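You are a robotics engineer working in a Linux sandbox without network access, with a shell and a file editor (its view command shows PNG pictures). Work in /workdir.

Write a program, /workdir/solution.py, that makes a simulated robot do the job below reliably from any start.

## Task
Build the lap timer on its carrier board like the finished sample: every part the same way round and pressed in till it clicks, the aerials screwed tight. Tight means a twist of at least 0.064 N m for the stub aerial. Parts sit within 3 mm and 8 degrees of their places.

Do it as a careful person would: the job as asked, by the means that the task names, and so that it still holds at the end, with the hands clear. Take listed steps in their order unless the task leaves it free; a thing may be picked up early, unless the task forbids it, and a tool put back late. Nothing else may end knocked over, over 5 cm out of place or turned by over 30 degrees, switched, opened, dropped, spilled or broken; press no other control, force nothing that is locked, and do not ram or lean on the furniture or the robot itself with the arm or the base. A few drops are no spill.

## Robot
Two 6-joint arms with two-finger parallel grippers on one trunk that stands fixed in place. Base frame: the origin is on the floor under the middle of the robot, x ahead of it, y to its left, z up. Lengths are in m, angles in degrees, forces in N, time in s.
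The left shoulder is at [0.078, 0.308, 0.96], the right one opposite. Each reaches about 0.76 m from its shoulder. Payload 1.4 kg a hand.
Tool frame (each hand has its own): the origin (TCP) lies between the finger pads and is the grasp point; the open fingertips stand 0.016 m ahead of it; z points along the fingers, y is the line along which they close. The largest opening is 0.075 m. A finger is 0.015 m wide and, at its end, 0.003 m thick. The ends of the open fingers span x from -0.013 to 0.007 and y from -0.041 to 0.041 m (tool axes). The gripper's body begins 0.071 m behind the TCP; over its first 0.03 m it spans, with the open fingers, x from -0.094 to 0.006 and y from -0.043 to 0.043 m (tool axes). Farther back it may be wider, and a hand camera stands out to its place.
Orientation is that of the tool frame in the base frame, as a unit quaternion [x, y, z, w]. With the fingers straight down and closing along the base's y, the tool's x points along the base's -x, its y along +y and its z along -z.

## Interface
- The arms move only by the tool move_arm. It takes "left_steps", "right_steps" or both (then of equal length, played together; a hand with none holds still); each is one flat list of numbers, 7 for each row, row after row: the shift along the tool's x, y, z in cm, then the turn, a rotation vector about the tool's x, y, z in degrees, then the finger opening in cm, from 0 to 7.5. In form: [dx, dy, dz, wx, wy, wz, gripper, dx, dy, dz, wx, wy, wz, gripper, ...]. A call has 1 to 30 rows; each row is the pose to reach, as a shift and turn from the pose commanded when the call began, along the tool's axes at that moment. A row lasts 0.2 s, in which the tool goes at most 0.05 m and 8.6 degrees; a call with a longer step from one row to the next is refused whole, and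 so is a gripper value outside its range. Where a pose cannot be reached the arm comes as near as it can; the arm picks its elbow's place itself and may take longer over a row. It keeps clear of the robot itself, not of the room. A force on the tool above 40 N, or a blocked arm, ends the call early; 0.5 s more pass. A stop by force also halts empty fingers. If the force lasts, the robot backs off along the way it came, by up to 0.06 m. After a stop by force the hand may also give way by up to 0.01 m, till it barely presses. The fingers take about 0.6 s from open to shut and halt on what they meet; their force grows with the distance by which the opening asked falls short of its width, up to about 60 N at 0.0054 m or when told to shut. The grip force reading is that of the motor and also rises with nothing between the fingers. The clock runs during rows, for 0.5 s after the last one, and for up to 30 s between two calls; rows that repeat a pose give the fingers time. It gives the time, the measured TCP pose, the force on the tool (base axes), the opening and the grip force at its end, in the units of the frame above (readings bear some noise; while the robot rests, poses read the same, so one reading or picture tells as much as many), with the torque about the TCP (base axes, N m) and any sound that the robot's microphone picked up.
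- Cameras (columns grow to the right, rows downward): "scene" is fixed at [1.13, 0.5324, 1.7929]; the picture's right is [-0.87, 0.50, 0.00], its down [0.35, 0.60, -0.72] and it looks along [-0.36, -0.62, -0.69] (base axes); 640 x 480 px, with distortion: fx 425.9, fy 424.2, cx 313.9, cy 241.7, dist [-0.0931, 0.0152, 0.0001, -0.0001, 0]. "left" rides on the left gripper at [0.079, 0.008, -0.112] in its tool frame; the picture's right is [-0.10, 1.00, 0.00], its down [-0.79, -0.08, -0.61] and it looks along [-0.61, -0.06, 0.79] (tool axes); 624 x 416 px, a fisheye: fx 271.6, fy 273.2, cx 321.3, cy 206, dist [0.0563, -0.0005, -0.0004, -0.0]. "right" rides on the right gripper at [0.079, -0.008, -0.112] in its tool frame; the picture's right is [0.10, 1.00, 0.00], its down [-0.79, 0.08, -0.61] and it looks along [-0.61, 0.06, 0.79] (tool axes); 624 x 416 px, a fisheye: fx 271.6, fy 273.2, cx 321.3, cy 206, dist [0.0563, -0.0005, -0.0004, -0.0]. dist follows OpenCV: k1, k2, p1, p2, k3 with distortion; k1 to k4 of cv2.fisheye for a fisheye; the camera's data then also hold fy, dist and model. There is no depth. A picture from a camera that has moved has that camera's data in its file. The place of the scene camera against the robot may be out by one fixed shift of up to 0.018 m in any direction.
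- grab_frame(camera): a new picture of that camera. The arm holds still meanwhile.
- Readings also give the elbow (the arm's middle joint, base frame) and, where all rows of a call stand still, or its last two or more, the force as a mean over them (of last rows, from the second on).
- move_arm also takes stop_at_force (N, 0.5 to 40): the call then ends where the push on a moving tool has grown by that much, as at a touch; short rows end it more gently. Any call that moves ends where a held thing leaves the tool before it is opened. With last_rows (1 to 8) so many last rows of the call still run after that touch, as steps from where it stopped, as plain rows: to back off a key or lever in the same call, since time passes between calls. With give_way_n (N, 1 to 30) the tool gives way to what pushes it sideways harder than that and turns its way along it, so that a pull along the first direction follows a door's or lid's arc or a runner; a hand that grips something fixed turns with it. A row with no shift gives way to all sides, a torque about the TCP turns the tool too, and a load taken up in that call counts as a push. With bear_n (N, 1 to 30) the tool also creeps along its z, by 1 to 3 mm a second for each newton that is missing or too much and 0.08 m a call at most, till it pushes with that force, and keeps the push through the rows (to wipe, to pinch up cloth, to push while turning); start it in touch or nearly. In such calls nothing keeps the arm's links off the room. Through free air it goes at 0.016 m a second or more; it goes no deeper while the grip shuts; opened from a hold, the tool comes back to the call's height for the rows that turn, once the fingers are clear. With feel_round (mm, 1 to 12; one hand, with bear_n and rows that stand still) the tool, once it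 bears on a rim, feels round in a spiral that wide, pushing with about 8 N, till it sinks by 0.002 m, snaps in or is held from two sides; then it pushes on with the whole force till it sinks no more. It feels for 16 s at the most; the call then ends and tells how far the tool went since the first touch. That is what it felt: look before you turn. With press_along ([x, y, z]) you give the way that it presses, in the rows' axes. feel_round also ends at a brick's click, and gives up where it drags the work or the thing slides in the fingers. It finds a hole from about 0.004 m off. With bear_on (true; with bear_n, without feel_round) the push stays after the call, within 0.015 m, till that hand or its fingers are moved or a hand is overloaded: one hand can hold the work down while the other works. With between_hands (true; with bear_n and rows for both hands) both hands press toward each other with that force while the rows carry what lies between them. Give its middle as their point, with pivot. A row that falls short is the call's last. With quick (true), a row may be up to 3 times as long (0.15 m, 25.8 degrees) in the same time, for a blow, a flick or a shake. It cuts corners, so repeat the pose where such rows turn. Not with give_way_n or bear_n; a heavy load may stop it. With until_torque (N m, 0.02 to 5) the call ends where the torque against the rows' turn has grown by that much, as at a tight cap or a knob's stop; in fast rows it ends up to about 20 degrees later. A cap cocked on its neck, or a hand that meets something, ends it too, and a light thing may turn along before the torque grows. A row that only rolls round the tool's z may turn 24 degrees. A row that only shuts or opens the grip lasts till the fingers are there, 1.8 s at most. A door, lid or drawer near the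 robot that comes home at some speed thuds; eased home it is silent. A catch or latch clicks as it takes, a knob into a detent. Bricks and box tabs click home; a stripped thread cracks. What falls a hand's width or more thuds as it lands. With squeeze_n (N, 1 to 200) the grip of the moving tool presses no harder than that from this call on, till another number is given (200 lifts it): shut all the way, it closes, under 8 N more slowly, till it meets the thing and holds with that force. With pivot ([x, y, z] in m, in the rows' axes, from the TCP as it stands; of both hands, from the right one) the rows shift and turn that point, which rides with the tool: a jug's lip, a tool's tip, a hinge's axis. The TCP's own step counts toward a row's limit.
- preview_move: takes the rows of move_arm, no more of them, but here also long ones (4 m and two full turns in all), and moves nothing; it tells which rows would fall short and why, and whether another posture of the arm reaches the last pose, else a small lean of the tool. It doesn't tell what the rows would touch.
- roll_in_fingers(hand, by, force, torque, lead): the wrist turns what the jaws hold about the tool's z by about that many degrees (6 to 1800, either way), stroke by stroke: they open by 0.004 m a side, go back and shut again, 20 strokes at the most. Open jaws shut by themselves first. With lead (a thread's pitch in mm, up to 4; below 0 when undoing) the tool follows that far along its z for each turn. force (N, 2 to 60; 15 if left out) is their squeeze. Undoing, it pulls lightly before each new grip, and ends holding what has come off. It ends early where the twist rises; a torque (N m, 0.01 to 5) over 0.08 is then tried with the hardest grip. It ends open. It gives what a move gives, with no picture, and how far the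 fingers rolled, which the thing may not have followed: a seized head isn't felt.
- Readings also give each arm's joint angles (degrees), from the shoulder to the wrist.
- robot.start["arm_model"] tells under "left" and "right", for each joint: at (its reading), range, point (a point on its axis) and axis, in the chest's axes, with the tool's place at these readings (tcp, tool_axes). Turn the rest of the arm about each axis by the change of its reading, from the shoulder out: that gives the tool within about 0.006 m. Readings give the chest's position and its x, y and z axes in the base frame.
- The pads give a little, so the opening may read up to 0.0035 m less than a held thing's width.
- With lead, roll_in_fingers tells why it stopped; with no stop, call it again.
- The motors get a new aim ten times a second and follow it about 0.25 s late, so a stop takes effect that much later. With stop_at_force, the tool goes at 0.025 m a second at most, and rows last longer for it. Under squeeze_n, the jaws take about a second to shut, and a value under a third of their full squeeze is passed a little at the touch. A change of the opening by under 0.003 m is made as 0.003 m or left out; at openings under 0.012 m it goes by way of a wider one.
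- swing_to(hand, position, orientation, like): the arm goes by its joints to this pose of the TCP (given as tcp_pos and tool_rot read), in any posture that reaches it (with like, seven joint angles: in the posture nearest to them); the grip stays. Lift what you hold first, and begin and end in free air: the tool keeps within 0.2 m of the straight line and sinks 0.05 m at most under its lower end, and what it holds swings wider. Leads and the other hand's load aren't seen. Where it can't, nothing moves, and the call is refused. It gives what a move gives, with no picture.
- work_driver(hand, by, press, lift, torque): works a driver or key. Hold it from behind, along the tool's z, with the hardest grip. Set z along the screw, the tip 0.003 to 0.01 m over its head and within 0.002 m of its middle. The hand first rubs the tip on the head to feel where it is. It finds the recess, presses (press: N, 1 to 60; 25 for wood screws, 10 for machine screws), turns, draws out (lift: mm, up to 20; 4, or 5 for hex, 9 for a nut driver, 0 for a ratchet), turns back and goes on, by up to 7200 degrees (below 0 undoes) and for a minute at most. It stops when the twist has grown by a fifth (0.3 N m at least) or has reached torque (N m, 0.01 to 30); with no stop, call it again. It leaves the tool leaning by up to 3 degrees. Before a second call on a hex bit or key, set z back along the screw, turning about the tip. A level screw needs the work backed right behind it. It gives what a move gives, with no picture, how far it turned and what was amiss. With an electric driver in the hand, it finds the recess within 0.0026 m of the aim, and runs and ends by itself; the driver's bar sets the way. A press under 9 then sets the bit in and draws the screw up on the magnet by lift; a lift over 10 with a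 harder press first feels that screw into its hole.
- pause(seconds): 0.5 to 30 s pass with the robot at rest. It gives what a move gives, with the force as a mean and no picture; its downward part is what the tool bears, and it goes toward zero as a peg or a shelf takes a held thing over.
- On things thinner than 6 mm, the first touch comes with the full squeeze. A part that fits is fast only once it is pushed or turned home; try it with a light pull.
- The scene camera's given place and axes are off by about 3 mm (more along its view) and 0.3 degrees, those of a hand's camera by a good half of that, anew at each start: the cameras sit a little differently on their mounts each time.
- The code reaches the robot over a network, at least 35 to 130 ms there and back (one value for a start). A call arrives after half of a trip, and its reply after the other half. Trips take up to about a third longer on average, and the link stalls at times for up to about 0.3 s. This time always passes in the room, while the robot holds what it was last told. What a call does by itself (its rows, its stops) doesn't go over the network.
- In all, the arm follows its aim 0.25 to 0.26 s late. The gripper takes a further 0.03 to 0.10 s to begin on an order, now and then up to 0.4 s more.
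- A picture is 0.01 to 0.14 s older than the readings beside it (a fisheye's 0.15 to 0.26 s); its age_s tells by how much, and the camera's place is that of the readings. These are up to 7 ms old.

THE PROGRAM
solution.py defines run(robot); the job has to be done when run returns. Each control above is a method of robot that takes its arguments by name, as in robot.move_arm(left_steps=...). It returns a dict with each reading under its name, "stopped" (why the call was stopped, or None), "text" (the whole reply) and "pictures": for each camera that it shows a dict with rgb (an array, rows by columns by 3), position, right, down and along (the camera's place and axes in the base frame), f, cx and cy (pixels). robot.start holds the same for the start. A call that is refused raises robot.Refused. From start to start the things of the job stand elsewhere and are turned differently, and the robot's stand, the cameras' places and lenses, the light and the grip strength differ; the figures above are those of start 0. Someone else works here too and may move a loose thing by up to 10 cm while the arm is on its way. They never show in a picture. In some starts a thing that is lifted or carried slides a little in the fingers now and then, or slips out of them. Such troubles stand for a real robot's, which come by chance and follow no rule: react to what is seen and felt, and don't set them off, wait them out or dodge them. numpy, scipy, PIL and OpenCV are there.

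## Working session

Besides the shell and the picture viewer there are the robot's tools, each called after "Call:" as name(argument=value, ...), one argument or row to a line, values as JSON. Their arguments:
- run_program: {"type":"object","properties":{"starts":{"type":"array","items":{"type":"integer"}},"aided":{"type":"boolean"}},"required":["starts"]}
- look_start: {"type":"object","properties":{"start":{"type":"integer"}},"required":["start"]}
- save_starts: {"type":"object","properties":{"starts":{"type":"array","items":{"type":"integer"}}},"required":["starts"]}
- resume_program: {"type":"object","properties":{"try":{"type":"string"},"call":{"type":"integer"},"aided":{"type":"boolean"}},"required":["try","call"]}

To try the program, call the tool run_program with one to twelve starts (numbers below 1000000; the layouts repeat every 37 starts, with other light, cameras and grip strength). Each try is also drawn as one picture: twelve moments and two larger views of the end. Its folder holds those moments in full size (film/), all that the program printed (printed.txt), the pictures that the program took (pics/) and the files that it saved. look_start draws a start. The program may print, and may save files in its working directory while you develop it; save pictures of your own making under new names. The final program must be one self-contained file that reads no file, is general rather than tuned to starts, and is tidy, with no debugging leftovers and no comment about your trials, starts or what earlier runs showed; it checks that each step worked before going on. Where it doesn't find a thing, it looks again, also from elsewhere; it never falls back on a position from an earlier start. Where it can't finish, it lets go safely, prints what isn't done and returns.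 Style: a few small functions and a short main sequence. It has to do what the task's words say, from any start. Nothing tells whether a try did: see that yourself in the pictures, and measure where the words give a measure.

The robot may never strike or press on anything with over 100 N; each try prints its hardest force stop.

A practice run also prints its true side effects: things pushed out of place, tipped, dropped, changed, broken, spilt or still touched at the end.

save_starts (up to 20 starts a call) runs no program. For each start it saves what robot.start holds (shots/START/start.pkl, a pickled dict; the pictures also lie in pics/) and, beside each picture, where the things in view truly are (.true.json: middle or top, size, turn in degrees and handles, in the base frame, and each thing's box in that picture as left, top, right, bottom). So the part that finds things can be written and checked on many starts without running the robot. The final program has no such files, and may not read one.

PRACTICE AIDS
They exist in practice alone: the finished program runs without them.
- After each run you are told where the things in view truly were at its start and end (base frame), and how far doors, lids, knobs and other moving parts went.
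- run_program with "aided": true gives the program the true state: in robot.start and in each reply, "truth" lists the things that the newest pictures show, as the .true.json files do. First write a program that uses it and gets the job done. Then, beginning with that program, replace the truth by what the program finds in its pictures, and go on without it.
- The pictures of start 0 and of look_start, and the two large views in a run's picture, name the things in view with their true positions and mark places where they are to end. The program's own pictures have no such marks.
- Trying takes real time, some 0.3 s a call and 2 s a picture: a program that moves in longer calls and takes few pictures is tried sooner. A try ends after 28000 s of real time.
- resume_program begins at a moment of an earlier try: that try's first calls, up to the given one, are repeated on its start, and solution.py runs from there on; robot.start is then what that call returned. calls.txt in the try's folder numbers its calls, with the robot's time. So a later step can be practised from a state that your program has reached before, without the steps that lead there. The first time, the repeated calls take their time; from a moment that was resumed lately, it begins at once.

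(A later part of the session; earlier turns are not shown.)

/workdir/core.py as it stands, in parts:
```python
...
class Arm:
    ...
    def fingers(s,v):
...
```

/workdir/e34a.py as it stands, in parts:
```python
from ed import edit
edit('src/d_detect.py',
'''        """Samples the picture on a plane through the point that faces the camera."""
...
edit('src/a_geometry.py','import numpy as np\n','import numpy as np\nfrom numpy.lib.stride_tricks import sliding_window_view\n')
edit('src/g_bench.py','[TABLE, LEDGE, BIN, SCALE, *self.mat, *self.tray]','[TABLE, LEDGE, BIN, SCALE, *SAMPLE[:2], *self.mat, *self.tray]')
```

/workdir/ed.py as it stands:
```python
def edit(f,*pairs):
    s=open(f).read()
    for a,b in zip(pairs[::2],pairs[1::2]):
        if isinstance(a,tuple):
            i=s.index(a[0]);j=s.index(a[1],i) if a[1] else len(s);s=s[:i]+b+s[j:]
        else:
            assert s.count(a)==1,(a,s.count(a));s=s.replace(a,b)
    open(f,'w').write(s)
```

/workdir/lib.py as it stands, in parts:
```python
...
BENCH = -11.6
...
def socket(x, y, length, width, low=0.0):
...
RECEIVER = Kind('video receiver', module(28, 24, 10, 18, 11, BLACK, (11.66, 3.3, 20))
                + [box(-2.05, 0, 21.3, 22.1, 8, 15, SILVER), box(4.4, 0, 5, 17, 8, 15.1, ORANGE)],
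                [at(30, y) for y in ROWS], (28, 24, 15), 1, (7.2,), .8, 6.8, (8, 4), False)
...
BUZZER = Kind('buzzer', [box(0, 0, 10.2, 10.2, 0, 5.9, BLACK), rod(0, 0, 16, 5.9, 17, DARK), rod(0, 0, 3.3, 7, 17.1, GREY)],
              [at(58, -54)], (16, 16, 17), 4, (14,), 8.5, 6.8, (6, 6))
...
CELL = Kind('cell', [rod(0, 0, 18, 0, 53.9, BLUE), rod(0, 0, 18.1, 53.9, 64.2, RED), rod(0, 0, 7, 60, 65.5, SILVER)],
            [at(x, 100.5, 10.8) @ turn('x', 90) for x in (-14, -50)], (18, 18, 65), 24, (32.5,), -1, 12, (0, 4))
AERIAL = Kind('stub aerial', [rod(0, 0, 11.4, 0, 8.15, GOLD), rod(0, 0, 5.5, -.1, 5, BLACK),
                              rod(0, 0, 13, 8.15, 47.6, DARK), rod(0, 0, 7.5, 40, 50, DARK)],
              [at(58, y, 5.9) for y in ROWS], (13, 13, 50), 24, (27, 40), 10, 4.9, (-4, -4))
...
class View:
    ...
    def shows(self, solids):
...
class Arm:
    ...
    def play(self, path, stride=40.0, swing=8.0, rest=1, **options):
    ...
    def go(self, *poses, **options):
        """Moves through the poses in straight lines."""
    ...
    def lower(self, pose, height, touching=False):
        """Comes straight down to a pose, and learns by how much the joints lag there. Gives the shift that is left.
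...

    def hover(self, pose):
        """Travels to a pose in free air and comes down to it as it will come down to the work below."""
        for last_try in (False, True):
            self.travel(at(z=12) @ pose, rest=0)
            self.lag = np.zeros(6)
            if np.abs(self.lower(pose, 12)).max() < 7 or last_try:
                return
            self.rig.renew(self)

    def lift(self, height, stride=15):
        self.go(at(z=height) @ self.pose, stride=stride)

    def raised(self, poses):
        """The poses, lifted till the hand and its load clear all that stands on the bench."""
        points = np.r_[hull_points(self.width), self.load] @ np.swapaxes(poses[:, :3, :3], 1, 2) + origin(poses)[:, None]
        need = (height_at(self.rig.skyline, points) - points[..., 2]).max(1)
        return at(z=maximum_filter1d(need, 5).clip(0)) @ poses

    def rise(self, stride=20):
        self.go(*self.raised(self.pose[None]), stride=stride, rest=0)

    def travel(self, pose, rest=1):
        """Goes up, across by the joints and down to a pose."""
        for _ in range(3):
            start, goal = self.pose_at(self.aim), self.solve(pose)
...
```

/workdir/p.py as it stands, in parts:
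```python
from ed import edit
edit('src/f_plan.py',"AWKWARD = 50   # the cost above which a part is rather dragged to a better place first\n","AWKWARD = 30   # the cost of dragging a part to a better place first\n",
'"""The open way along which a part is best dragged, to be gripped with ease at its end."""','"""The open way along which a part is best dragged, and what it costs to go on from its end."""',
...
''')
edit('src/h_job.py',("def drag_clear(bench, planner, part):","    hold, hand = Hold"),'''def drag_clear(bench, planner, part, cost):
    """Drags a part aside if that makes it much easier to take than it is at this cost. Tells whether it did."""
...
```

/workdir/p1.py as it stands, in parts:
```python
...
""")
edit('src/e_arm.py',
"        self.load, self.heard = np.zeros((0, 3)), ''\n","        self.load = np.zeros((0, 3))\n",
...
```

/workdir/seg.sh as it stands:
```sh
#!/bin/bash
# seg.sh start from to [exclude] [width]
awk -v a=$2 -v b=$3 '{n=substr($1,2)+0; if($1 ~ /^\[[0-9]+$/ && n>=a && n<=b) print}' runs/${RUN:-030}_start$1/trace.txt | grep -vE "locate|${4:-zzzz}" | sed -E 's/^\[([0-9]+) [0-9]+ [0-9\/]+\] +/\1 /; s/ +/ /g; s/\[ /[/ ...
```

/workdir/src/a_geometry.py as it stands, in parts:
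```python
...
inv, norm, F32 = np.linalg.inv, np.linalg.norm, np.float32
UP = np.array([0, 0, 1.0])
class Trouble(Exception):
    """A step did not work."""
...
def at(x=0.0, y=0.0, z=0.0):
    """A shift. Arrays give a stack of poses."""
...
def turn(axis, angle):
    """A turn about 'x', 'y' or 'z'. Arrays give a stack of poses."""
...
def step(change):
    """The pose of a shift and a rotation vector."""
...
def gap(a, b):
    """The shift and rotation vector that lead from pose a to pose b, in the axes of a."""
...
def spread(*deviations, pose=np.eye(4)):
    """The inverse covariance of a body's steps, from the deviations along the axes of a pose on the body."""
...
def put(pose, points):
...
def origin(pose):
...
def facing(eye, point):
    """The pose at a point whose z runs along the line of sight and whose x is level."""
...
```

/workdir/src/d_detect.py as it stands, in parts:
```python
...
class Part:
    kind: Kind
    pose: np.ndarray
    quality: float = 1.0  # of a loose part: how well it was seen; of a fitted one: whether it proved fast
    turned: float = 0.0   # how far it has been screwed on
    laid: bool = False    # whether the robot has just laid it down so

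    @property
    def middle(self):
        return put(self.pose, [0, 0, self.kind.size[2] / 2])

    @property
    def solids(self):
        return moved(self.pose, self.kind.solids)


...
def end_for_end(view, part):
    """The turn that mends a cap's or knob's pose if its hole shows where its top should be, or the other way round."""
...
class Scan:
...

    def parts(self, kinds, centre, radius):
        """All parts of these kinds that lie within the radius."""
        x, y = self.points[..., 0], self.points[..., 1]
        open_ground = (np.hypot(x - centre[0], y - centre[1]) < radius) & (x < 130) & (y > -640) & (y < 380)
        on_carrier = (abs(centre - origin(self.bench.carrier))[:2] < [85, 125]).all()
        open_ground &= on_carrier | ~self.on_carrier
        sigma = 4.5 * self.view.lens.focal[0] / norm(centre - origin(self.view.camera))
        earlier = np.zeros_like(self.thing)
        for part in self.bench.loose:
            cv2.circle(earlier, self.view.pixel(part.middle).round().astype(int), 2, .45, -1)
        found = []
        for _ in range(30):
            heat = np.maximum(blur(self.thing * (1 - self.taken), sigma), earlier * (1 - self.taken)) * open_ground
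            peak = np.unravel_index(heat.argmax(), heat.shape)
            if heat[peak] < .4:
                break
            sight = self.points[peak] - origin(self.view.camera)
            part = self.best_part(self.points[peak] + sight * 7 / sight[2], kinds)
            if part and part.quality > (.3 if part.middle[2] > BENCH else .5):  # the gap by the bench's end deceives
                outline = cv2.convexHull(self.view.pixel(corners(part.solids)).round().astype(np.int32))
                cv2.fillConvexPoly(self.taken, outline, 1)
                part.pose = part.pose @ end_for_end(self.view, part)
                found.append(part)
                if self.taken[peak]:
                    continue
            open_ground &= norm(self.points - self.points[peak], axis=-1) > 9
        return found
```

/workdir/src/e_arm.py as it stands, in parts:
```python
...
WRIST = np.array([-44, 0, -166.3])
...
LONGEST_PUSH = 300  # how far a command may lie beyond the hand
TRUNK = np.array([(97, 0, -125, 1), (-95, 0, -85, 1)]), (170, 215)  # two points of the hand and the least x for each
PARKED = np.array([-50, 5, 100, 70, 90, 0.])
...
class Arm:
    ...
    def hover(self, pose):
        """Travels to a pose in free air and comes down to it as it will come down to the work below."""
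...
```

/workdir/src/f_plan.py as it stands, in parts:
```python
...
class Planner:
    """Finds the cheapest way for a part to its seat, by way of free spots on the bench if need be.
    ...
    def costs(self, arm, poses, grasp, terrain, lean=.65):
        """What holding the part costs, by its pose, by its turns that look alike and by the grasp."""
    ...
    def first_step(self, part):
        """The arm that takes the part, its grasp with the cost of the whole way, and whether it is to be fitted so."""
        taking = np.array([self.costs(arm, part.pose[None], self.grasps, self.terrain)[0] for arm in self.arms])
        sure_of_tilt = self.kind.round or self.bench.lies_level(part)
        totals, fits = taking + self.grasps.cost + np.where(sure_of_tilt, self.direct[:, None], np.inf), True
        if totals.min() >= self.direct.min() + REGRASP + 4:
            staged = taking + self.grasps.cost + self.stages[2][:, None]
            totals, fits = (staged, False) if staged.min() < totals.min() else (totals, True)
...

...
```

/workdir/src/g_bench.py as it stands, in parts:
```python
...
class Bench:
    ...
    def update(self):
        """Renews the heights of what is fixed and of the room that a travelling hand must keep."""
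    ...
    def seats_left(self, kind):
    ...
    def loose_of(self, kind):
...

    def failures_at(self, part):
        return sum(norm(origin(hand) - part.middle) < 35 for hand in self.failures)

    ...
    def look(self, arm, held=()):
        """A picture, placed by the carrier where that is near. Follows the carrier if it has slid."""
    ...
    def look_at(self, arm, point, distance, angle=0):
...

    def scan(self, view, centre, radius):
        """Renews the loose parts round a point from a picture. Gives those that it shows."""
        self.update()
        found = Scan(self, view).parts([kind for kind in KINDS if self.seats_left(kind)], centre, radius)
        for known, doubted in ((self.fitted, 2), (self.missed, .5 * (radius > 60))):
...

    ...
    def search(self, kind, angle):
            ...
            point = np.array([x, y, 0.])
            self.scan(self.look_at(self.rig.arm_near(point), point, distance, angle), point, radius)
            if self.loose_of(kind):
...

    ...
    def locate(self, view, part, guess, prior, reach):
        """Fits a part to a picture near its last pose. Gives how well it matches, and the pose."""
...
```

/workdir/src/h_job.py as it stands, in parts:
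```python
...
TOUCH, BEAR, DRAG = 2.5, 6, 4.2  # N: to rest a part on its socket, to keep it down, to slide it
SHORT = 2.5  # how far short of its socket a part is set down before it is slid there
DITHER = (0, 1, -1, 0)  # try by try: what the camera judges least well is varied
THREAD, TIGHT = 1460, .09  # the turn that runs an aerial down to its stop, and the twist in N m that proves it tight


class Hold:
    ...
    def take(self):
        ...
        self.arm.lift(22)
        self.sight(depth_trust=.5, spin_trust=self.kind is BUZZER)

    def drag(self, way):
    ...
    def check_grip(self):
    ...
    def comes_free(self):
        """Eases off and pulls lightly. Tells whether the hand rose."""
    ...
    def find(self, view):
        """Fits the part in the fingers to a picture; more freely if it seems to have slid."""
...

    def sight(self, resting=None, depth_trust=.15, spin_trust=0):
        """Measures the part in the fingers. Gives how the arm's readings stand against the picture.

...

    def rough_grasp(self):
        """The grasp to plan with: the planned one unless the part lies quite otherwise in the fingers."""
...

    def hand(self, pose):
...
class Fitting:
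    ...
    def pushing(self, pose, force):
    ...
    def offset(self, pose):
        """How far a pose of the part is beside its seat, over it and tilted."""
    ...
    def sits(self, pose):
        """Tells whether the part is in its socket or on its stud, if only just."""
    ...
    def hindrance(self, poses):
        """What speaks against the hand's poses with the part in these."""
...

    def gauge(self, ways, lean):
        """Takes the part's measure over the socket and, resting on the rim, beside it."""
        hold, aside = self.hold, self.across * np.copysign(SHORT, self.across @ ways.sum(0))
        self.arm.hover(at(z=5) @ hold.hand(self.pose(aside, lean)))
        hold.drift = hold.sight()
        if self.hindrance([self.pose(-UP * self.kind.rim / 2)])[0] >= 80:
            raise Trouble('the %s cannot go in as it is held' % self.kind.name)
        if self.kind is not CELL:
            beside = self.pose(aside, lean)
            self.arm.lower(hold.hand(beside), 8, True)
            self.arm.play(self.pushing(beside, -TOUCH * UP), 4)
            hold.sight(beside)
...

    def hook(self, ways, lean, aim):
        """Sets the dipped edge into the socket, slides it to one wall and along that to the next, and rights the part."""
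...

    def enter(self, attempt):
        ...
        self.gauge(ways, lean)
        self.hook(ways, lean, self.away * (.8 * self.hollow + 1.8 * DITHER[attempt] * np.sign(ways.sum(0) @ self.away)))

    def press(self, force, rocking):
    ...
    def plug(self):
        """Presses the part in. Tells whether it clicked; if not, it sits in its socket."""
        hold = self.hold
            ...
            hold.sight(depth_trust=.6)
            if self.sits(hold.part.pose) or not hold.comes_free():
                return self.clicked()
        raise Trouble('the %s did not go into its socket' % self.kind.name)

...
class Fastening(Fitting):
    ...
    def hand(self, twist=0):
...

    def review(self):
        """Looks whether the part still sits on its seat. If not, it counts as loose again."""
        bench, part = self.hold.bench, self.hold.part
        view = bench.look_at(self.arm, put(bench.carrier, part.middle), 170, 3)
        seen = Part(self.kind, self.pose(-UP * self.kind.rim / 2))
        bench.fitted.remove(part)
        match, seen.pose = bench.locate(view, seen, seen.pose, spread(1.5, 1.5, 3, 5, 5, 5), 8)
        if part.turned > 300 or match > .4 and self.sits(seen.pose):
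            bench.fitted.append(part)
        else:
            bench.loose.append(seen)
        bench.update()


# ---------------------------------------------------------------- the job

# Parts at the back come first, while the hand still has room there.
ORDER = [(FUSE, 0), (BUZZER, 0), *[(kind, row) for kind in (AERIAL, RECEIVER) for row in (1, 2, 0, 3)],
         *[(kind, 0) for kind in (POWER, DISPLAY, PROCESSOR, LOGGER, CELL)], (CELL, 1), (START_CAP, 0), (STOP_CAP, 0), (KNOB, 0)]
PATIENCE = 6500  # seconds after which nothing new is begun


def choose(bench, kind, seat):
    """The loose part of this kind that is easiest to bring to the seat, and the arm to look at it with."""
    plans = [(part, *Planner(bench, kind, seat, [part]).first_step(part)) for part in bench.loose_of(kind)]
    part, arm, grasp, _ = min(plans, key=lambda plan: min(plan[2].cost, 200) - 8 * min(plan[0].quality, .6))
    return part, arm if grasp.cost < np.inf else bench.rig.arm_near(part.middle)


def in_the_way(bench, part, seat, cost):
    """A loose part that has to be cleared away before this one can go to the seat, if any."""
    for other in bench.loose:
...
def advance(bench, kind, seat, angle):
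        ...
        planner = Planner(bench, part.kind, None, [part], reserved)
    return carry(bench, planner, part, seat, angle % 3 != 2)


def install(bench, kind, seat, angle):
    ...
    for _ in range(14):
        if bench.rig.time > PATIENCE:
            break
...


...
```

```bash
cd /workdir; export OMP_NUM_THREADS=1 OPENBLAS_NUM_THREADS=1; cat > e34b.py <<'E'
from ed import edit
edit('src/d_detect.py',
'''    laid: bool = False    # whether the robot has just laid it down so
''','''    laid: bool = False    # whether the robot has just laid it down so
    pushes: int = 0       # how often it was worked at on its seat in vain
''',
'''    def parts(self, kinds, centre, radius):
        """All parts of these kinds that lie within the radius."""
''','''    def parts(self, kinds, centre, radius, sought):
        """All parts of these kinds that lie within the radius. Of the sought kind a faint likeness will do."""
''',
'''            if part and part.quality > (.3 if part.middle[2] > BENCH else .5):  # the gap by the bench's end deceives
''','''            deceptive = part and (part.middle[1] > 343 or part.middle[2] < BENCH)  # the dark gap at the bench's end
            if part and part.quality > (.55 if deceptive else .17 if part.kind is sought else .3):
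''')
edit('src/g_bench.py',
'''    def scan(self, view, centre, radius):''','''    def scan(self, view, centre, radius, sought=None):''',
'''if self.seats_left(kind)], centre, radius)''','''if self.seats_left(kind)], centre, radius, sought)''',
'''point, distance, angle), point, radius)''','''point, distance, angle), point, radius, kind)''',
'''    def failures_at(self, part):''','''    def on_carrier(self, part):
        return (abs(put(inv(self.carrier), part.middle))[:2] < [73, 113]).all()

    def failures_at(self, part):''')
edit('src/e_arm.py',
'''TRUNK = np.array([(97, 0, -125, 1), (-95, 0, -85, 1)]), (170, 215)  # two points of the hand and the least x for each''',
'''TRUNK = np.array([(97, 0, -125, 1), (-95, 0, -85, 1), (*WRIST, 1)]), (170, 215, 212)  # points of the hand, least x of each''')
edit('src/f_plan.py',
'''        taking = np.array([self.costs(arm, part.pose[None], self.grasps, self.terrain)[0] for arm in self.arms])
        sure_of_tilt''','''        in_its_bay = self.seat is not None and norm((origin(part.pose) - origin(self.seat))[:2]) < 8
        terrain = self.at_seat if in_its_bay else self.terrain
        taking = np.array([self.costs(arm, part.pose[None], self.grasps, terrain)[0] for arm in self.arms])
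        sure_of_tilt''')
edit('src/h_job.py',
'''DITHER = (0, 1, -1, 0)  # try by try: what the camera judges least well is varied
''','''DITHER = (0, 1, -1, 0)  # try by try: what the camera judges least well is varied
BEYOND = (.8, 2.3, 3.8, -.7)  # try by try: how far beyond its stud a hollow part is aimed
''',
'''        self.sight(depth_trust=.5, spin_trust=self.kind is BUZZER)
''','''        self.sight(depth_trust=.5, just_taken=True)
''',
('''    def sight(self, resting=None''','''    def rough_grasp'''),
'''    def too_low(self, pose, seen, resting):
        """By how much the part must be higher than in this pose: it is resting at a known height, or over its seat."""
        rise = 0
        if resting is not None and abs(resting - seen)[2, 3] < 4.6:
            rise = np.clip(resting[2, 3], seen[2, 3] - 1.3, seen[2, 3] + 1.8) - pose[2, 3]
            rise *= abs(rise) < 4
        for seat in origin(self.bench.carrier @ np.array(self.kind.seats)) - origin(pose):
            if norm(seat[:2]) < 7 and seat[2] > 1:
                rise = min(max(rise, seat[2]), 4)
        return rise

    def sight(self, resting=None, depth_trust=.15, just_taken=False):
        """Measures the part in the fingers. Gives how the arm's readings stand against the picture.

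        A picture tells little of the part's distance; its height over the carrier tells more.
        """
        arm, part = self.arm, self.part
        self.check_grip()
        part.pose = arm.pose @ inv(self.grasp.pose)
        view = self.bench.look(arm, [part])
        expected, (match, seen) = view.tool @ inv(self.grasp.pose), self.find(view)
        if match < .25:
            raise Trouble('the %s has shifted in the fingers' % self.kind.name)
        spin = turn('z', gap(expected, seen)[5] * (self.kind is BUZZER))
        axes = facing(view.camera, put(expected, [0, 0, self.kind.size[2] / 2]))
        change = gap(axes, seen @ inv(spin) @ inv(expected) @ axes)
        change *= np.where(abs(change) > 5, 1, [1, 1, depth_trust, .5, .5, .5])
        change[2:] *= np.clip((match - .3) / .3, 0, 1)
        if view.information is not None:
            rise = self.too_low(axes @ step(change) @ inv(axes) @ expected, seen, resting)
            change[2] += rise * axes[2, 2] / (axes[2, 2] ** 2 + .06)
        part.pose = axes @ step(change) @ inv(axes) @ expected
        if just_taken:
            turned = spin @ (end_for_end(view, part) if match > .35 else np.eye(4))
            part.pose, self.planned = part.pose @ turned, inv(turned) @ self.planned
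        self.grasp.pose = inv(part.pose) @ view.tool
        return arm.pose @ inv(view.tool)

''',
'''        self.arm.hover(at(z=5) @ hold.hand(self.pose(aside, lean)))
''','''        self.arm.hover(at(-6 * (self.kind is RECEIVER), 0, 5) @ hold.hand(self.pose(aside, lean)))  # clear of its aerial
''',
'''        self.hook(ways, lean, self.away * (.8 * self.hollow + 1.8 * DITHER[attempt] * np.sign(ways.sum(0) @ self.away)))
''','''        onward = np.sign(ways.sum(0) @ self.away)
        aim = BEYOND[attempt] + onward * (self.kind is AERIAL) if self.hollow else 1.8 * DITHER[attempt] * onward
        self.hook(ways, lean, self.away * aim)
''',
'''        """Presses the part in. Tells whether it clicked; if not, it sits in its socket."""''',
'''        """Presses the part in. Tells whether it clicked; if not, it is left in its socket to be pushed home."""''',
'''            if self.sits(hold.part.pose) or not hold.comes_free():
''','''            stands_alone = self.kind.symmetry > 1 and self.sits(hold.part.pose)  # a module may be in one socket only
            if stands_alone or not hold.comes_free():
''',
('''    def review(self):''','''# ---------------------------------------------------------------- the job'''),
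'''    def review(self):
        """Looks whether the part still sits on its seat. If not, or if pushing has proved useless, it counts as loose."""
        bench, part = self.hold.bench, self.hold.part
        part.pushes += 1
        view = bench.look_at(self.arm, put(bench.carrier, part.middle), 170, 3)
        seen = Part(self.kind, self.pose(-UP * self.kind.rim / 2))
        if part.turned < 300 and view.information is not None and view.shows(seen.solids):
            bench.fitted.remove(part)
            match, pose = bench.locate(view, seen, seen.pose, spread(1.5, 1.5, 3, 5, 5, 5), 8)
            if match > .4 and self.sits(pose) and part.pushes < 3:
                bench.fitted.append(part)
            else:
                bench.loose.append(Part(self.kind, pose))
            bench.update()


''',
'''PATIENCE = 6500  # seconds after which nothing new is begun
''','''PATIENCE = 6500  # seconds after which nothing new is begun
ADRIFT = 42  # how far the carrier may slide before the work on it is given up
''',
'''    """The loose part of this kind that is easiest to bring to the seat, and the arm to look at it with."""
    plans = [(part, *Planner(bench, kind, seat, [part]).first_step(part)) for part in bench.loose_of(kind)]
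    part, arm, grasp, _ = min(plans, key=lambda plan: min(plan[2].cost, 200) - 8 * min(plan[0].quality, .6))
''','''    """The loose part of this kind that is easiest to bring to the seat, and the arm to look at it with."""
    def cost(part, _, grasp, __):
        may_roll_off = kind is CELL and part.middle[1] > 290  # the tray's edge
        return min(grasp.cost, 200) - 8 * min(part.quality, .6) - 20 * may_roll_off

    plans = [(part, *Planner(bench, kind, seat, [part]).first_step(part)) for part in bench.loose_of(kind)]
    part, arm, grasp, _ = min(plans, key=lambda plan: cost(*plan))
''',
'''seat, angle % 3 != 2)''','''seat, angle % 3 != 2 and not bench.on_carrier(part))''',
'''        if bench.rig.time > PATIENCE:''','''        if bench.rig.time > PATIENCE or norm(origin(bench.carrier)) > ADRIFT:''')
E
PYTHONPATH=. python e34b.py; python build.py; python -c "import lib"; grep -n "spin_trust\|def scan\|\.parts(" dev/*.py *.py | grep -v "^lib\|^solution\|^core\|^vis" | cut -c1-160
(OUT=ev_34.pkl python ev.py 29 > ev_34.log 2>&1 &) ; RUN=033 ./seg.sh 654 790 885 "scan" 170
```

```text
dev/hooks.py:74:    if norm(origin(seat)-origin(s.part.pose))<35 and 'spin_trust' not in k:
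a14.py:4:def scan(st,i,P,kind,rad=60,run=29):
e34b.py:17:'''    def scan(self, view, centre, radius):''','''    def scan(self, view, centre, radius, sought=None):''',
e34b.py:38:'''        self.sight(depth_trust=.5, spin_trust=self.kind is BUZZER)
fake.py:9:        s.base=at(*-c,-CARRIER_HEIGHT);s.parts=pl.parts(st,c);s.rng=np.random.default_rng(st);s.t=0;s.trouble=trouble;s.A={};s.seated=set()
p2.py:12:"self.sight(depth_trust=.5)","self.sight(depth_trust=.5, spin_trust=self.kind is BUZZER)",
p2.py:14:"def sight(self, resting=None, depth_trust=.15):","def sight(self, resting=None, depth_trust=.15, spin_trust=0):",
p2.py:21:""","""@ expected @ turn('z', spin * spin_trust)
p2.py:22:        self.grasp.pose, self.planned = inv(part.pose) @ view.tool, turn('z', -spin * spin_trust) @ self.planned
p2.py:198:"if norm(origin(seat)-origin(s.part.pose))<35 and not k:","if norm(origin(seat)-origin(s.part.pose))<35 and 'spin_trust' not in k:",
t3.py:9:    for p in S.parts(KINDS,centre_of(v),130):
z2.py:5:    P=pl.parts(st,c)
z8.py:6:    S.parts([k for k in KINDS if B.seats_left(k)],np.array(c,float),rad)
790 INSTALL video receiver [30. -27. 0.]
793 take video receiver [-161. -183.4 1.2] yaw 25 tilt 0 q0.77 right p45 y25 l-0 cost 5.0
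795 lower 12 0 [1.6 -0.5 0.7] lag [-2.2 0.5 -0.5 -3.3 -2. 0.1]
797 lower 26 0 [-0.4 -0.1 0.5] lag [-1.4 -1.8 -3.6 6.3 -0.3 -0.2]
800 FREE True 10.9
802 taken w22.9 slip [0.5 -0. 0.5 -0.1 -0.3 0.1]
802 goal SEAT ('p45 y-0 l0', 'slack 17')
804 lower 12 0 [-0.4 -0.7 -34.9] lag [0. 0. 0. 0. 0. 0.]
808 lower 12 0 [2.2 -1.1 -32. ] lag [0. 0. 0. 0. 0. 0.]
810 lower 8 1 [-1.2 -1. -38.4] lag [0. 0. 0. 0. 0. 0.]
815 lower 8 1 [-2.5 -0.6 -38.2] lag [0. 0. 0. 0. 0. 0.]
816 <move_arm> {'stopped': 'stopped in row 9 (right hand): LIMIT at 40 N (the readings are from after the stop)'}
818 HOOKED [1. -1.] [0. 0.] [-4.2 0.1 13.7 2.6 8. -0.5] lean 9 elbow 30
819 AT [-3.2 -0.6 14.6 2.7 5.9 -0.6] raw [-2.9 -0.6 14.6 2.7 3.6 -0.6] slip [1.6 0.5 1.5 0. 5.6 -0.1] m0.78 
819 SITS False [3.2 14.6 6.5]
821 FREE True 11.9
823 lower 12 0 [1.5 -0.4 0.6] lag [-1.6 -0. 0.2 -3.6 -2.8 -2. ]
824 AT [-0.1 -4.4 10.1 3.7 -9.4 -0.4] raw [0.5 -4.4 10.1 3.6 -11.4 -0.5] slip [0.9 0.4 1.2 -0.1 7.6 -0.1] m0.82 
825 lower 8 1 [-0.5 0.1 -0.6] lag [-1.6 -0. 0.2 -3.6 -2.8 -2. ]
827 CARRIER [-6.5 2.6 0. 0. 0. 2.1]
827 ON [-3.8 -4.5 8.2 3.7 -7.1 -0.1] raw [-1.5 -4.4 7.7 3.7 -6.5 -0.1] slip [2. 0.6 4.1 -0.1 7. -0. ] m0.78 want z8.9
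830 lower 8 1 [-1. 1.9 -0.3] lag [-1.6 -0. 0.2 -3.6 -2.8 -2. ]
831 HOOKED [-1. -1.] [-1.8 -0.1] [0.8 -3.4 5.7 -0.2 -0.6 -0.8] lean 9 elbow 48
832 PUSH 21 False [2.7 -2.9 7. -0.1 -0.7 -0.6]
833 <move_arm> {'stopped': 'stopped in row 23 (right hand): the arm was blocked'}
835 PUSH 28 False [5.6 -2.6 7. 0.8 -1.5 -0.1]
836 AT [0. 1. 6. 0.8 -1. 2. ] raw [0.4 1. 5.9 0.9 -0.7 2.1] slip [2.7 1. 3.7 0. 6.7 0. ] m0.73 
836 SITS False [1. 6. 1.3]
838 FREE True 5.0
840 lower 12 0 [0.9 0. -0.8] lag [-0.2 4.7 -8.3 5.6 1. -0.1]
841 AT [-6.9 5.7 13.4 -3.5 -8.4 2. ] raw [-6.2 5.7 13.3 -3.4 -8.7 2. ] slip [1.8 1.2 3.1 0.1 7. -0.1] m0.76 
842 lower 8 1 [0.6 -0.2 1.2] lag [-0.2 4.7 -8.3 5.6 1. -0.1]
844 ON [-0.3 2.7 3.9 -3.8 -7.6 -0.1] raw [-0.1 2.7 3.8 -3.8 -7. -0.2] slip [1. 1.2 2.6 0.2 6.4 -0.1] m0.67 want z8.9
847 lower 8 1 [2.6 0. 4.5] lag [-0.2 4.7 -8.3 5.6 1. -0.1]
848 HOOKED [-1. 1.] [1.8 0.1] [0.6 -2.7 2.2 -0.4 0.6 -0.6] lean 9 elbow 42
849 PUSH 21 False [1.7 -2.2 5.2 -0.2 -0.5 -0.6]
850 <move_arm> {'stopped': 'stopped in row 21 (right hand): the arm was blocked'}
852 PUSH 28 False [1.6 -1.7 3.7 1.2 -2.8 -0.3]
853 AT [-0.1 -0.5 3.2 1.1 -3.4 -0.3] raw [-0.2 -0.5 3.2 1. -3.9 -0.2] slip [0.5 1. 2.6 0.2 6.9 -0. ] m0.66 
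853 SITS True [0.5 3.2 3.6]
856 FASTEN right p45 y2 l0 [-9.5 0. 16.7] 0 slack 19
858 lower 12 0 [-0.4 -0.3 -0.9] lag [-0.1 0.5 0.3 0.6 -0.7 -1.1]
860 lower 26 1 [1.2 -0.3 -0.3] lag [-0.1 0.5 0.3 0.6 -0.7 -1.1]
861 <move_arm> {'stopped': 'stopped in row 11 (right hand): the arm was blocked (hand on something outside)'}
863 PUSH 30 False [5.1 1.1 3.3 0.6 -1.5 0. ]
868 SITS False [3.5 4.6 3.1]
868 REVIEW False
870 DRAG video receiver [33.9 -22. 7.3] yaw 3 tilt 0 q0.40 left p48 y-40 l-0 [-30.6 25.7 0. ]
873 lower 12 0 [1.2 0.7 1. ] lag [-1.1 0.7 -3.1 1.5 -0.3 0.6]
875 lower 26 0 [-1. 0.5 -2.8] lag [-1.2 2.9 -3.2 3.1 -0.5 1. ]
876 lower 26 0 [-0.7 0.8 -2.3] lag [-2. 5.1 -4.1 5.4 -2.3 1.4]
880 TROUBLE the video receiver lay badly and was dragged aside 
883 TROUBLE the video receiver cannot be reached where it lies 
885 BLOCKER video receiver [35.1 -10.3 7.4] yaw 36 tilt 28 q0.37 45.57220125198364
```

```bash
cd /workdir; RUN=033 ./seg.sh 654 1017 1240 "lower|FREE|SITS" 200 | sed -E 's/raw \[[^]]*\] //' | head -90
```

```text
1017 INSTALL video receiver [30. 27. 0.]
1020 scan v200 [-56.6 -146.6 1.7] ['video receiver [-58.9 -141.7 1.7] yaw -68 tilt 1 q0.50']
1020 take video receiver [-58.9 -141.7 1.7] yaw -68 tilt 1 q0.50 left p46 y-68 l-0 cost 6.1
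1029 taken w22.9 slip [0.3 0.1 0.1 0. 1.1 0. ]
1029 goal SEAT ('p45 y2 l0', 'slack 20')
1032 AT [-3. 6. 12. -3.8 6.9 -0.2] slip [0. 0.6 0.2 0.1 2.5 -0. ] m0.78 
1035 ON [-0.6 4.4 9.7 -3.3 7.3 -0.2] slip [1.2 -0. -1.9 0.1 3.6 -0.2] m0.81 want z9.1
1039 HOOKED [1. 1.] [0. -0.] [-0.1 -0.3 10.5 0. 0. 0.1] lean 9 elbow 53
1040 AT [0.5 -0.7 12.8 0. -1.5 0. ] slip [0.8 -0.3 -1.8 0. 4.8 -0.2] m0.75 
1045 AT [-0.2 -2.3 16. 3.8 -9.3 -0.3] slip [2.9 -0.8 -0.7 -0.1 6.5 -0.1] m0.74 
1048 ON [3.9 -2.2 11.2 4. -9.3 0.3] slip [1.5 -0.5 -3.7 -0.1 6.9 -0.2] m0.75 want z8.9
1052 HOOKED [-1. -1.] [-1.8 0.1] [0.4 -2.2 1.7 -0.8 -0.6 -0.2] lean 9 elbow 50
1053 PUSH 21 False [1.7 -1.3 3. -0.3 -0.5 0.1]
1054 <move_arm> {'stopped': 'stopped in row 24 (left hand): the arm was blocked'}
1056 PUSH 28 False [4.3 -0.6 1.7 0.9 0.8 0.3]
1057 AT [3. -1.6 1.3 0.8 0.4 0.2] slip [1.5 -0.4 -3.7 -0.2 7.3 -0.2] m0.69 
1062 AT [-1.1 2.7 15.5 -4.5 -13.3 -0.1] slip [1.8 -0.7 -2.9 -0.7 12.5 -0. ] m0.81 
1065 ON [-1.7 4.1 6.3 -4.3 -9.5 0. ] slip [0.1 -0.8 0.7 -0.9 13.6 -0. ] m0.85 want z8.9
1069 HOOKED [-1. 1.] [1.8 -0.1] [0.1 -0.2 0.6 -0.9 -1.8 -0.4] lean 9 elbow 26
1070 PUSH 21 False [2.1 -0.5 2.6 -0.8 -2.3 0.2]
1071 <move_arm> {'stopped': 'stopped in row 17 (left hand): the arm was blocked'}
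1073 PUSH 28 False [3. -2.2 6.1 -2.2 -2.1 -0.5]
1074 AT [0.3 -1.4 4.5 -2.3 -2.3 -0.6] slip [0.2 -1.1 0.5 -1. 13.8 -0. ] m0.80 
1077 FASTEN left p40 y2 l0 [-8.7 0. 17.5] 0 slack 11
1082 <move_arm> {'stopped': 'stopped in row 11 (left hand): the arm was blocked (hand on something outside)'}
1084 PUSH 30 False [7.1 -5.2 2.7 -0.9 -2.2 0.2]
1089 REVIEW False
1091 scan v214 [24.6 33.7 12.8] ['video receiver [42.8 5.4 7.4] yaw 24 tilt 0 q0.58', 'video receiver [30.7 31.7 7.9] yaw -4 tilt 4 q0.37']
1091 BLOCKER video receiver [42.8 5.4 7.4] yaw 24 tilt 0 q0.58 93.85100173950195
1093 scan v215 [42.8 5.4 7.4] ['video receiver [43.4 5.8 7.2] yaw 22 tilt 0 q0.57', 'video receiver [31.3 31.5 7.9] yaw -2 tilt 4 q0.47']
1093 DRAG video receiver [43.4 5.8 7.2] yaw 22 tilt 0 q0.57 right p48 y40 l-0 [-39.4 6.9 0. ]
1103 TROUBLE the video receiver lay badly and was dragged aside 
1106 scan v217 [-106.3 37.3 -3.8] ['video receiver [-110.3 36.9 -3.5] yaw -175 tilt 1 q0.78', 'green key cap [-107.4 92.6 -6.2] yaw 5 tilt 0 q0.92']
1106 BLOCKER video receiver [5.5 13.8 7.4] yaw 21 tilt 0 q0.57 54.179282404482365
1108 scan v218 [5.5 13.8 7.4] ['menu knob [-45.2 26. 12.1] yaw 164 tilt 97 q0.38', 'video receiver [39.5 3.5 11.8] yaw 90 tilt 92 q0.38']
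1108 DRAG video receiver [39.5 3.5 11.8] yaw 90 tilt 92 q0.38 left p48 y-40 l0 [-88.6 -15.6 0. ]
1117 TROUBLE the video receiver lay badly and was dragged aside 
1119 scan v220 [-110.3 36.9 -3.5] ['video receiver [-109.3 36.1 -4.4] yaw -174 tilt 1 q0.70', 'green key cap [-106.7 92.1 -6.2] yaw 10 tilt 0 q1.05']
1119 take video receiver [-109.3 36.1 -4.4] yaw -174 tilt 1 q0.70 left p11 y6 l-0 cost 18.2
1128 taken w22.9 slip [1.3 0.3 -1.1 0.7 0.8 -0.7]
1128 goal stage (([-139. , 26. , -11.6]), 'p10 y60 l0', 'slack 22')
1136 scan v223 [-139. 26. -4.1] ['video receiver [-141.4 27. -4.3] yaw -120 tilt 0 q0.93', 'menu knob [-160.6 -19.9 -3.5] yaw 11 tilt 0 q0.71']
1136 take video receiver [-141.4 27. -4.3] yaw -120 tilt 0 q0.93 left p40 y-120 l-0 cost 9.7
1145 taken w22.8 slip [0.2 -0.1 1.3 0. -0. -0.2]
1145 goal SEAT ('p40 y2 l0', 'slack 11')
1148 AT [0.1 4.5 15.4 -3.9 -8.5 -0.2] slip [0.3 0.1 1.4 0. 0.5 -0.3] m0.87 
1151 ON [3.3 2.4 15. -4.1 -9.3 0.1] slip [0.2 0.1 1.4 0.1 0.8 -0.6] m0.88 want z8.9
1155 HOOKED [-1. 1.] [0. -0.] [2.8 -0. 13.2 -0.1 -0.9 -0.4] lean 9 elbow 49
1156 AT [2.7 -0.3 15.9 -0.1 -2. -0.6] slip [0.1 0.1 1.3 -0.1 1.2 -0.7] m0.89 
1161 AT [-0.8 -2.8 15.5 3.7 -8.6 -0. ] slip [0.2 0.1 1.2 -0.1 1.7 -0.6] m0.89 
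1164 ON [3.4 -1.7 15.2 4.1 -9.2 0.4] slip [0.1 0.1 1.1 -0.1 1.8 -0.7] m0.88 want z8.9
1168 HOOKED [-1. -1.] [-1.8 0.1] [1.2 -0.1 13. 0.2 -1.1 -0.1] lean 9 elbow 48
1169 AT [1.9 -0. 15.8 0.1 -1.9 -0.1] slip [0.3 0.1 0.8 -0.2 1.7 -0.7] m0.90 
1174 AT [-0.8 1.9 15.5 -3.9 -8.1 -0.1] slip [0.3 0.2 0.8 -0.1 1.7 -0.8] m0.88 
1177 ON [4.1 3.2 15.2 -4.3 -9.4 0.2] slip [0.4 0.1 0.8 -0. 1.8 -0.9] m0.88 want z8.9
1181 HOOKED [-1. 1.] [1.8 -0.1] [5.6 -0.4 13.7 -0.3 -0.9 0.2] lean 9 elbow 45
1182 AT [5.6 0.2 15.8 -0.4 -1.5 0.2] slip [0.2 0. 0.9 -0.1 1.5 -0.8] m0.89 
1187 AT [0.5 -2.3 15.6 3.7 -8.3 0.2] slip [0.4 0.1 0.9 -0.1 1.7 -0.8] m0.89 
1190 ON [2.1 -2.5 15.1 4.2 -9.2 0.1] slip [0.2 0.1 1. -0.1 1.8 -0.8] m0.87 want z8.9
1194 HOOKED [-1. -1.] [0. -0.] [0.2 -7.2 13.3 -1. -0.8 -1. ] lean 9 elbow 47
1195 AT [-0.9 -10. 15.9 -1.1 -1.1 -1.2] slip [0.3 0.1 0.9 -0. 1.5 -0.8] m0.89 
1197 ABANDON w22.8 [13. 21.4 39.2]
1199 goal stage (([-139. , -104. , -11.6]), 'p40 y-0 l0', 'slack 23')
1205 TROUBLE the video receiver did not go into its socket 
1207 scan v238 [-139. -104. -4.1] ['video receiver [-137.1 -102.4 -3.9] yaw 0 tilt 1 q0.49']
1207 take video receiver [-137.1 -102.4 -3.9] yaw 0 tilt 1 q0.49 left p51 y0 l-0 cost 13.3
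1216 taken w22.8 slip [-0.3 0.1 1. -0.2 -0.8 0.1]
1216 goal SEAT ('p50 y2 l0', 'slack 28')
1219 AT [0.6 4.5 16.9 -4.1 7.6 -0.1] slip [-0.4 0.2 1.2 -0.2 -0.8 0.1] m0.91 
1222 ON [2.4 2.8 16.8 -4.1 7.1 0.2] slip [-0.5 0.2 1.4 -0.2 -0.9 0.2] m0.91 want z9.1
1226 HOOKED [1. 1.] [0. -0.] [3.7 5.4 13.6 0.4 -0.8 0.9] lean 9 elbow 70
1227 AT [4.9 6.7 15.4 0.5 -1. 1. ] slip [-0.6 0.1 1.6 -0.2 -0.8 0. ] m0.87 
1232 AT [-0.4 -4.2 17.4 4. 7.8 0.2] slip [-0.7 0. 1.7 -0.1 -0.9 -0.1] m0.90 
1235 ON [3.3 -5.2 17. 3.4 6.8 0.1] slip [-0.7 0.2 1.7 0.1 -0.9 -0.2] m0.87 want z9.1
1239 HOOKED [1. -1.] [1.8 -0.1] [7.2 -5. 13.9 -1.5 -1.6 -0.5] lean 9 elbow 70
1240 AT [7.2 -5.2 16.1 -1.5 -1.7 -0.5] slip [-1.4 -0. 2.8 0.1 -1.1 -0.2] m0.88 
```

```bash
cd /workdir; export OMP_NUM_THREADS=1 OPENBLAS_NUM_THREADS=1; cat > e34c.py <<'E'
from ed import edit
edit('src/h_job.py',
('''        hold, aside = self.hold, self.across * np.copysign''','''        if self.hindrance([self.pose(-UP * self.kind.rim / 2)])[0] >= 80'''),
'''        hold, aside = self.hold, self.across * np.copysign(SHORT, self.across @ ways.sum(0))
        for shy in (6 * (self.kind is RECEIVER), 6, None):  # a receiver's aerial stands close behind it
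            if shy is None:
                raise Trouble('the %s does not get down to its seat' % self.kind.name)
            self.arm.hover(at(-shy, 0, 5) @ hold.hand(self.pose(aside, lean)))
            hold.drift = hold.sight()
            if self.offset(hold.part.pose)[1] < self.kind.rim + 20:
                break
''')
edit('dev/hooks.py',"'spin_trust' not in k","'just_taken' not in k")
E
PYTHONPATH=. python e34c.py; grep -nE "^(59[4-9]|60[0-9]|610) " runs/033_start651/calls.txt | cut -c1-260;  RUN=033 ./seg.sh 651 578 600 "zzz" 200 | sed -E 's/raw \[[^]]*\] //'; RUN=33 python pv.py 651:595 651:610 651:612
```

```text
594:594 1252.7 s move_arm
595:595 1252.7 s grab_frame
596:596 1257.5 s move_arm
597:597 1258.3 s move_arm
598:598 1259.5 s move_arm
599:599 1260.7 s move_arm
600:600 1261.9 s move_arm
601:601 1262.8 s move_arm
602:602 1263.6 s swing_to
603:603 1264.4 s swing_to
604:604 1265.3 s move_arm
605:605 1266.7 s move_arm
606:606 1267.5 s swing_to
607:607 1268.3 s swing_to
608:608 1269.4 s move_arm
609:609 1273.4 s move_arm
610:610 1273.4 s grab_frame
579 lower 26 0 [0.3 -0.6 0.5] lag [-2. 0.8 -5.8 5.1 -1.8 -2.1]
582 FREE True 11.8
584 taken w11.5 slip [0.5 -0.1 0.3 -0.1 -0.1 0.1]
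584 goal SEAT ('p50 y0 l0', 'slack 53')
586 lower 12 0 [1. -0.1 0.6] lag [-0.9 0.3 -0.3 -2.9 -2.3 -2.2]
587 AT [-2.8 -0.7 11.1 0.1 -8.6 0.4] slip [0.5 -0.2 0.2 -0.1 0.3 -0. ] m0.90 
588 lower 8 1 [-0.7 -0.1 -0.5] lag [-0.9 0.3 -0.3 -2.9 -2.3 -2.2]
590 ON [1.4 -2.6 5.4 -0.2 -8.6 -0. ] slip [0.5 -0.2 0.1 -0.1 0.5 -0. ] m0.90 want z5.1
593 lower 8 1 [-0.1 1. -0.8] lag [-0.9 0.3 -0.3 -2.9 -2.3 -2.2]
594 HOOKED [2. -0.1] [0.8 -0. ] [-3.2 1.1 0.2 0.2 1. -0.1] lean 8 elbow 98
595 AT [0.6 0.1 2.6 0.1 -0. -0.5] slip [0.2 -0.2 -0.2 -0.3 1. -0. ] m0.93 
595 SITS True [0.6 2.6 0.1]
597 STROKE 90 4 90 w12.0 stud [-9.5 -1.9 -4.4] hand 0 None
597 TWIST tz 0.08 F [-9.4 0.1 5.4] Tfull [0.04, 0.38, 0.08] arm [-15.2 -7.6]
600 FASTEN left p40 y45 l0 [-4.3 -4.3 34.3] 120 slack 11
```

View /workdir/v/m.png

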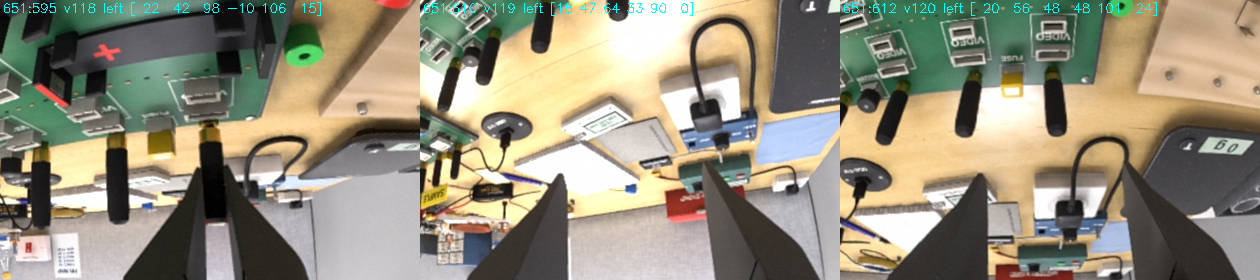

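```bash
cd /workdir; export OMP_NUM_THREADS=1 OPENBLAS_NUM_THREADS=1; cat > e34d.py <<'E'
from ed import edit
edit('src/h_job.py',
('''    def gauge(self, ways, lean):''','''    def hook(self'''),
'''    def hover(self, pose):
        """Brings the part over a pose and measures it there; again, more from the front, if it is caught on something."""
        for shy in (6 * (self.kind is RECEIVER), 6):  # an aerial stands close behind each receiver
            self.arm.hover(at(-shy, 0, 5) @ self.hold.hand(pose))
            self.hold.drift = self.hold.sight()
            if self.offset(self.hold.part.pose)[1] < self.kind.rim + 20:
                return
        raise Trouble('the %s does not get down to its seat' % self.kind.name)

    def gauge(self, ways, lean):
        """Takes the part's measure over the socket and, resting on the rim, beside it."""
        hold, aside = self.hold, self.across * np.copysign(SHORT, self.across @ ways.sum(0))
        self.hover(self.pose(aside, lean))
        if self.hindrance([self.pose(-UP * self.kind.rim / 2)])[0] >= 80:
            raise Trouble('the %s cannot go in as it is held' % self.kind.name)
        if self.kind is not CELL:
            beside = self.pose(aside, lean)
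            self.arm.lower(hold.hand(beside), 8, True)
            self.arm.play(self.pushing(beside, -TOUCH * UP), 4)
            hold.sight(beside)
            self.arm.play(self.arm.joints, 10, rest=0)
            self.arm.go(at(z=6) @ self.arm.pose, stride=6, rest=0)

''')
E
PYTHONPATH=. python e34d.py; cat fake.py | head -90; cat z5.py | head -30
```

```text
"""fake.py START [slip] : runs solution.py on a crude kinematic stand-in, to catch logic errors"""
import sys,os,importlib.util,time
import pl
from dl import *
class Fake:
    class Refused(Exception): pass
    def __init__(s,st,trouble=0):
        s.start=common_dev.start(st);c=-origin(locate_carrier(s.start['pictures']['scene']))[:2];c=np.round(c/50)*50
        s.base=at(*-c,-CARRIER_HEIGHT);s.parts=pl.parts(st,c);s.rng=np.random.default_rng(st);s.t=0;s.trouble=trouble;s.A={};s.seated=set()
        for n,side in(('left',1),('right',-1)):
            p=frame(Rotation.from_quat(s.start[n+'_tool_rot']).as_matrix(),np.multiply(s.start[n+'_tcp_pos'],1e3))
            s.A[n]=dict(side=side,cmd=p,pose=p,w=75,held=None,lens=Lens(s.start['pictures'][n]))
        s.G=height_map([TABLE,*MAT,TRAY[0]]);s.H=height_map(CARRIER,s.G)
    def true(s,a,pose=None):
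        q=inverse(a['side'],a['pose'] if pose is None else pose)[0];return s.base@forward(a['side'],q+misreading(q,np.zeros(17)))
    def reply(s,**k):
        r=dict(time=s.t,stopped=None,text='');r.update(k)
        for n,a in s.A.items():
            r.update({n+'_tcp_pos':(origin(a['pose'])/1e3).round(4).tolist(),n+'_tool_rot':Rotation.from_matrix(a['pose'][:3,:3]).as_quat().round(3).tolist(),n+'_grip_width':a['w']/1e3,n+'_contact_force':[0,0,0],n+'_ft_torque':[0,0,0]})
        return r
    def drop(s,p):
        m=p.middle+np.r_[s.rng.normal(0,6,2),0];R=rests(p.kind);R=R[0] if s.rng.random()<.6 else R[s.rng.integers(len(R))]
        p.pose=at(m[0],m[1],max(BENCH,height_at(s.H,m)))@turn('z',s.rng.uniform(0,360))@R;print('FAKE dropped',p.kind.name,p.middle)
    def move_arm(s,**k):
        n='left' if 'left_steps' in k else 'right';a=s.A[n];rows=np.reshape(k[n+'_steps'],(-1,7));c0=a['cmd'];heard=''
        assert len(rows)<=30
        for r in rows:
            c=c0@step(np.r_[r[:3]*10,r[3:6]]);g=gap(a['cmd'],c)
            if norm(g[:3])>50 or norm(g[3:])>8.6: raise s.Refused('step %s'%g)
            a['cmd']=c;p=a['held'];s.t+=.2
            if p is None: a['pose']=c;continue
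            new=s.true(a,c)@a['rel'];seat=min(p.kind.seats,key=lambda t:norm(origin(t)-origin(p.pose)));near=norm((origin(seat)-origin(p.pose))[:2])<8
            if p in s.seated:
                if p.kind is AERIAL and norm(origin(new)-origin(seat))<5: a['pose']=c;p.pose=new
                continue
            depth=origin(seat)[2]+p.kind.rim-origin(new)[2] if near else height_at(s.G,p.middle)-put(new,corners(p.kind.solids))[:,2].min()
            if depth<=0: a['pose']=c;p.pose=new;a['touch']=False
            elif not a.get('touch'): a['pose']=at(z=depth)@c if depth<8 else a['pose'];p.pose=s.true(a)@a['rel'];a['touch']=True
            if near and depth>(10 if p.kind is AERIAL else 40) and norm((origin(seat)-origin(p.pose))[:2])<8 and s.rng.random()<.12:
                tw=min((seat@turn('z',i*360/p.kind.symmetry) for i in range(p.kind.symmetry)),key=lambda t:norm(gap(t,p.pose)[3:]))
                if norm(gap(tw,p.pose)[3:])<16: a['pose']=inv(s.base)@tw@inv(p.pose)@s.base@a['pose'];p.pose=tw;a['rel']=inv(s.true(a))@tw;s.seated.add(p);heard='snap'
            if s.trouble and depth<-15 and s.rng.random()<s.trouble: s.drop(p);a['held']=None;a['w']=0;return s.reply(stopped='the thing left the hand')
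        o=rows[-1,6]*10;s.t+=.5
        if 'until_torque' in k: return s.reply(stopped='torque')
        if o>0:
            a['w']=o
            if a['held'] and a['held'] not in s.seated:
                p=a['held'];h=corners(p.solids)[:,2].min()-height_at(s.G,p.middle)
                if h>3: s.drop(p)
            a['held']=None
        elif a['w']>0 and a['held'] is None:
            T=s.true(a);a['w']=0
            for p in s.parts:
                line=put(T,[(x,y,z) for y in np.arange(-38,38,.25) for x,z in((0,14),(0,8),(-4,14),(4,14))]);inside=np.any([(line@x.normals.T<=x.offsets).all(1) for x in p.solids],0)
                if inside.any():
                    ys=np.repeat(np.arange(-38,38,.25),4)[inside]
                    if abs(ys.mean())<9:
                        if p not in s.seated: p.pose=T@at(y=-(ys.max()+ys.min())/2)@inv(T)@p.pose
                        a.update(w=np.ptp(ys)-1.2,held=p,rel=inv(T)@p.pose,touch=True);break
        if s.trouble and s.rng.random()<s.trouble and len(rows)>8:
            P=[p for p in s.parts if p not in s.seated and all(x['held'] is not p for x in s.A.values())]
            if P:
                p=P[s.rng.integers(len(P))];m=p.middle+np.r_[s.rng.uniform(-70,70,2),0]
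                if abs(height_at(grow(s.H,25),m)-height_at(s.G,p.middle))<.1 and m[0]>-165 and m[0]<0 and min(norm(q.middle-m) for q in s.parts)>40: p.pose=at(*m-p.middle)@p.pose;print('FAKE moved',p.kind.name)
        return s.reply(heard=heard)
    def swing_to(s,hand,position,orientation,like):
        a=s.A[hand];a['cmd']=a['pose']=frame(Rotation.from_quat(orientation).as_matrix(),np.multiply(position,1e3));return s.reply()
    def grab_frame(s,camera):
        a=s.A[camera];m=at(78.9,7.7*a['side'],-112.3)@turn('z',90+5.6*a['side'])@turn('x',-37.75);T=s.true(a);eye=inv(T@m)
        D=Drawing(a['lens'],[([TABLE,*MAT,*TRAY,*CARRIER,*FIXTURES],eye),(hand_solids(a['w']+1.2*(a['held'] is not None)),inv(m))]+[(p.solids,eye) for p in s.parts],np.s_[0:416,0:624])
        up=D.normals[:,2:].clip(0,1);C=D.colours*(SIDE_LIGHT+up*np.subtract(1,SIDE_LIGHT));C[0]=90
        rgb=(blur(mean4(C.astype(F32)[D.face]),.7)+s.rng.normal(0,2,(416,624,3))).clip(0,255).astype(np.uint8);c=a['pose']@m
        return s.reply(pictures={camera:dict(s.start['pictures'][camera],rgb=rgb,position=origin(c)/1e3,right=c[:3,0],down=c[:3,1],along=c[:3,2])})
if __name__=='__main__':
    st=int(sys.argv[1]);f=Fake(st,float(sys.argv[2]) if len(sys.argv)>2 else 0);d=f'/workdir/runs/fake{st}';os.makedirs(d,exist_ok=True);os.system(f'cp /workdir/solution.py {d}/');os.chdir(d);sys.path.insert(0,d)
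    import solution;solution.run(f);print('FAKE',st,'seated',len(f.seated),'sim time',round(f.t),'cpu',round(time.process_time()),[p.kind.name for p in f.parts if p not in f.seated][:6])
import re,glob
for f in sorted(glob.glob('runs/03[03]_start*/trace.txt')):
    kind=None;out=[]
    for l in open(f):
        if 'INSTALL' in l: kind=l.split('INSTALL ')[1].split(' [')[0]
        if kind and 'cap' in kind:
            if 'goal SEAT' in l: out.append('\n'+f.split('/')[1]+' '+kind[:3]+' '+l.split("('")[-1].split("'")[0].strip())
            elif re.search(r'\] +ON ',l): v=re.search(r'ON \[([^]]*)',l).group(1).split();out.append(f'ON {v[2]}')
            elif 'PUSH' in l and 'True' in l: out.append('!')
            elif 'SITS' in l and 'REV' not in l and out and out[-1].startswith('ON'): out.append('z'+l.split('[')[-1].split()[1])
    print(' '.join(out),end='')
```

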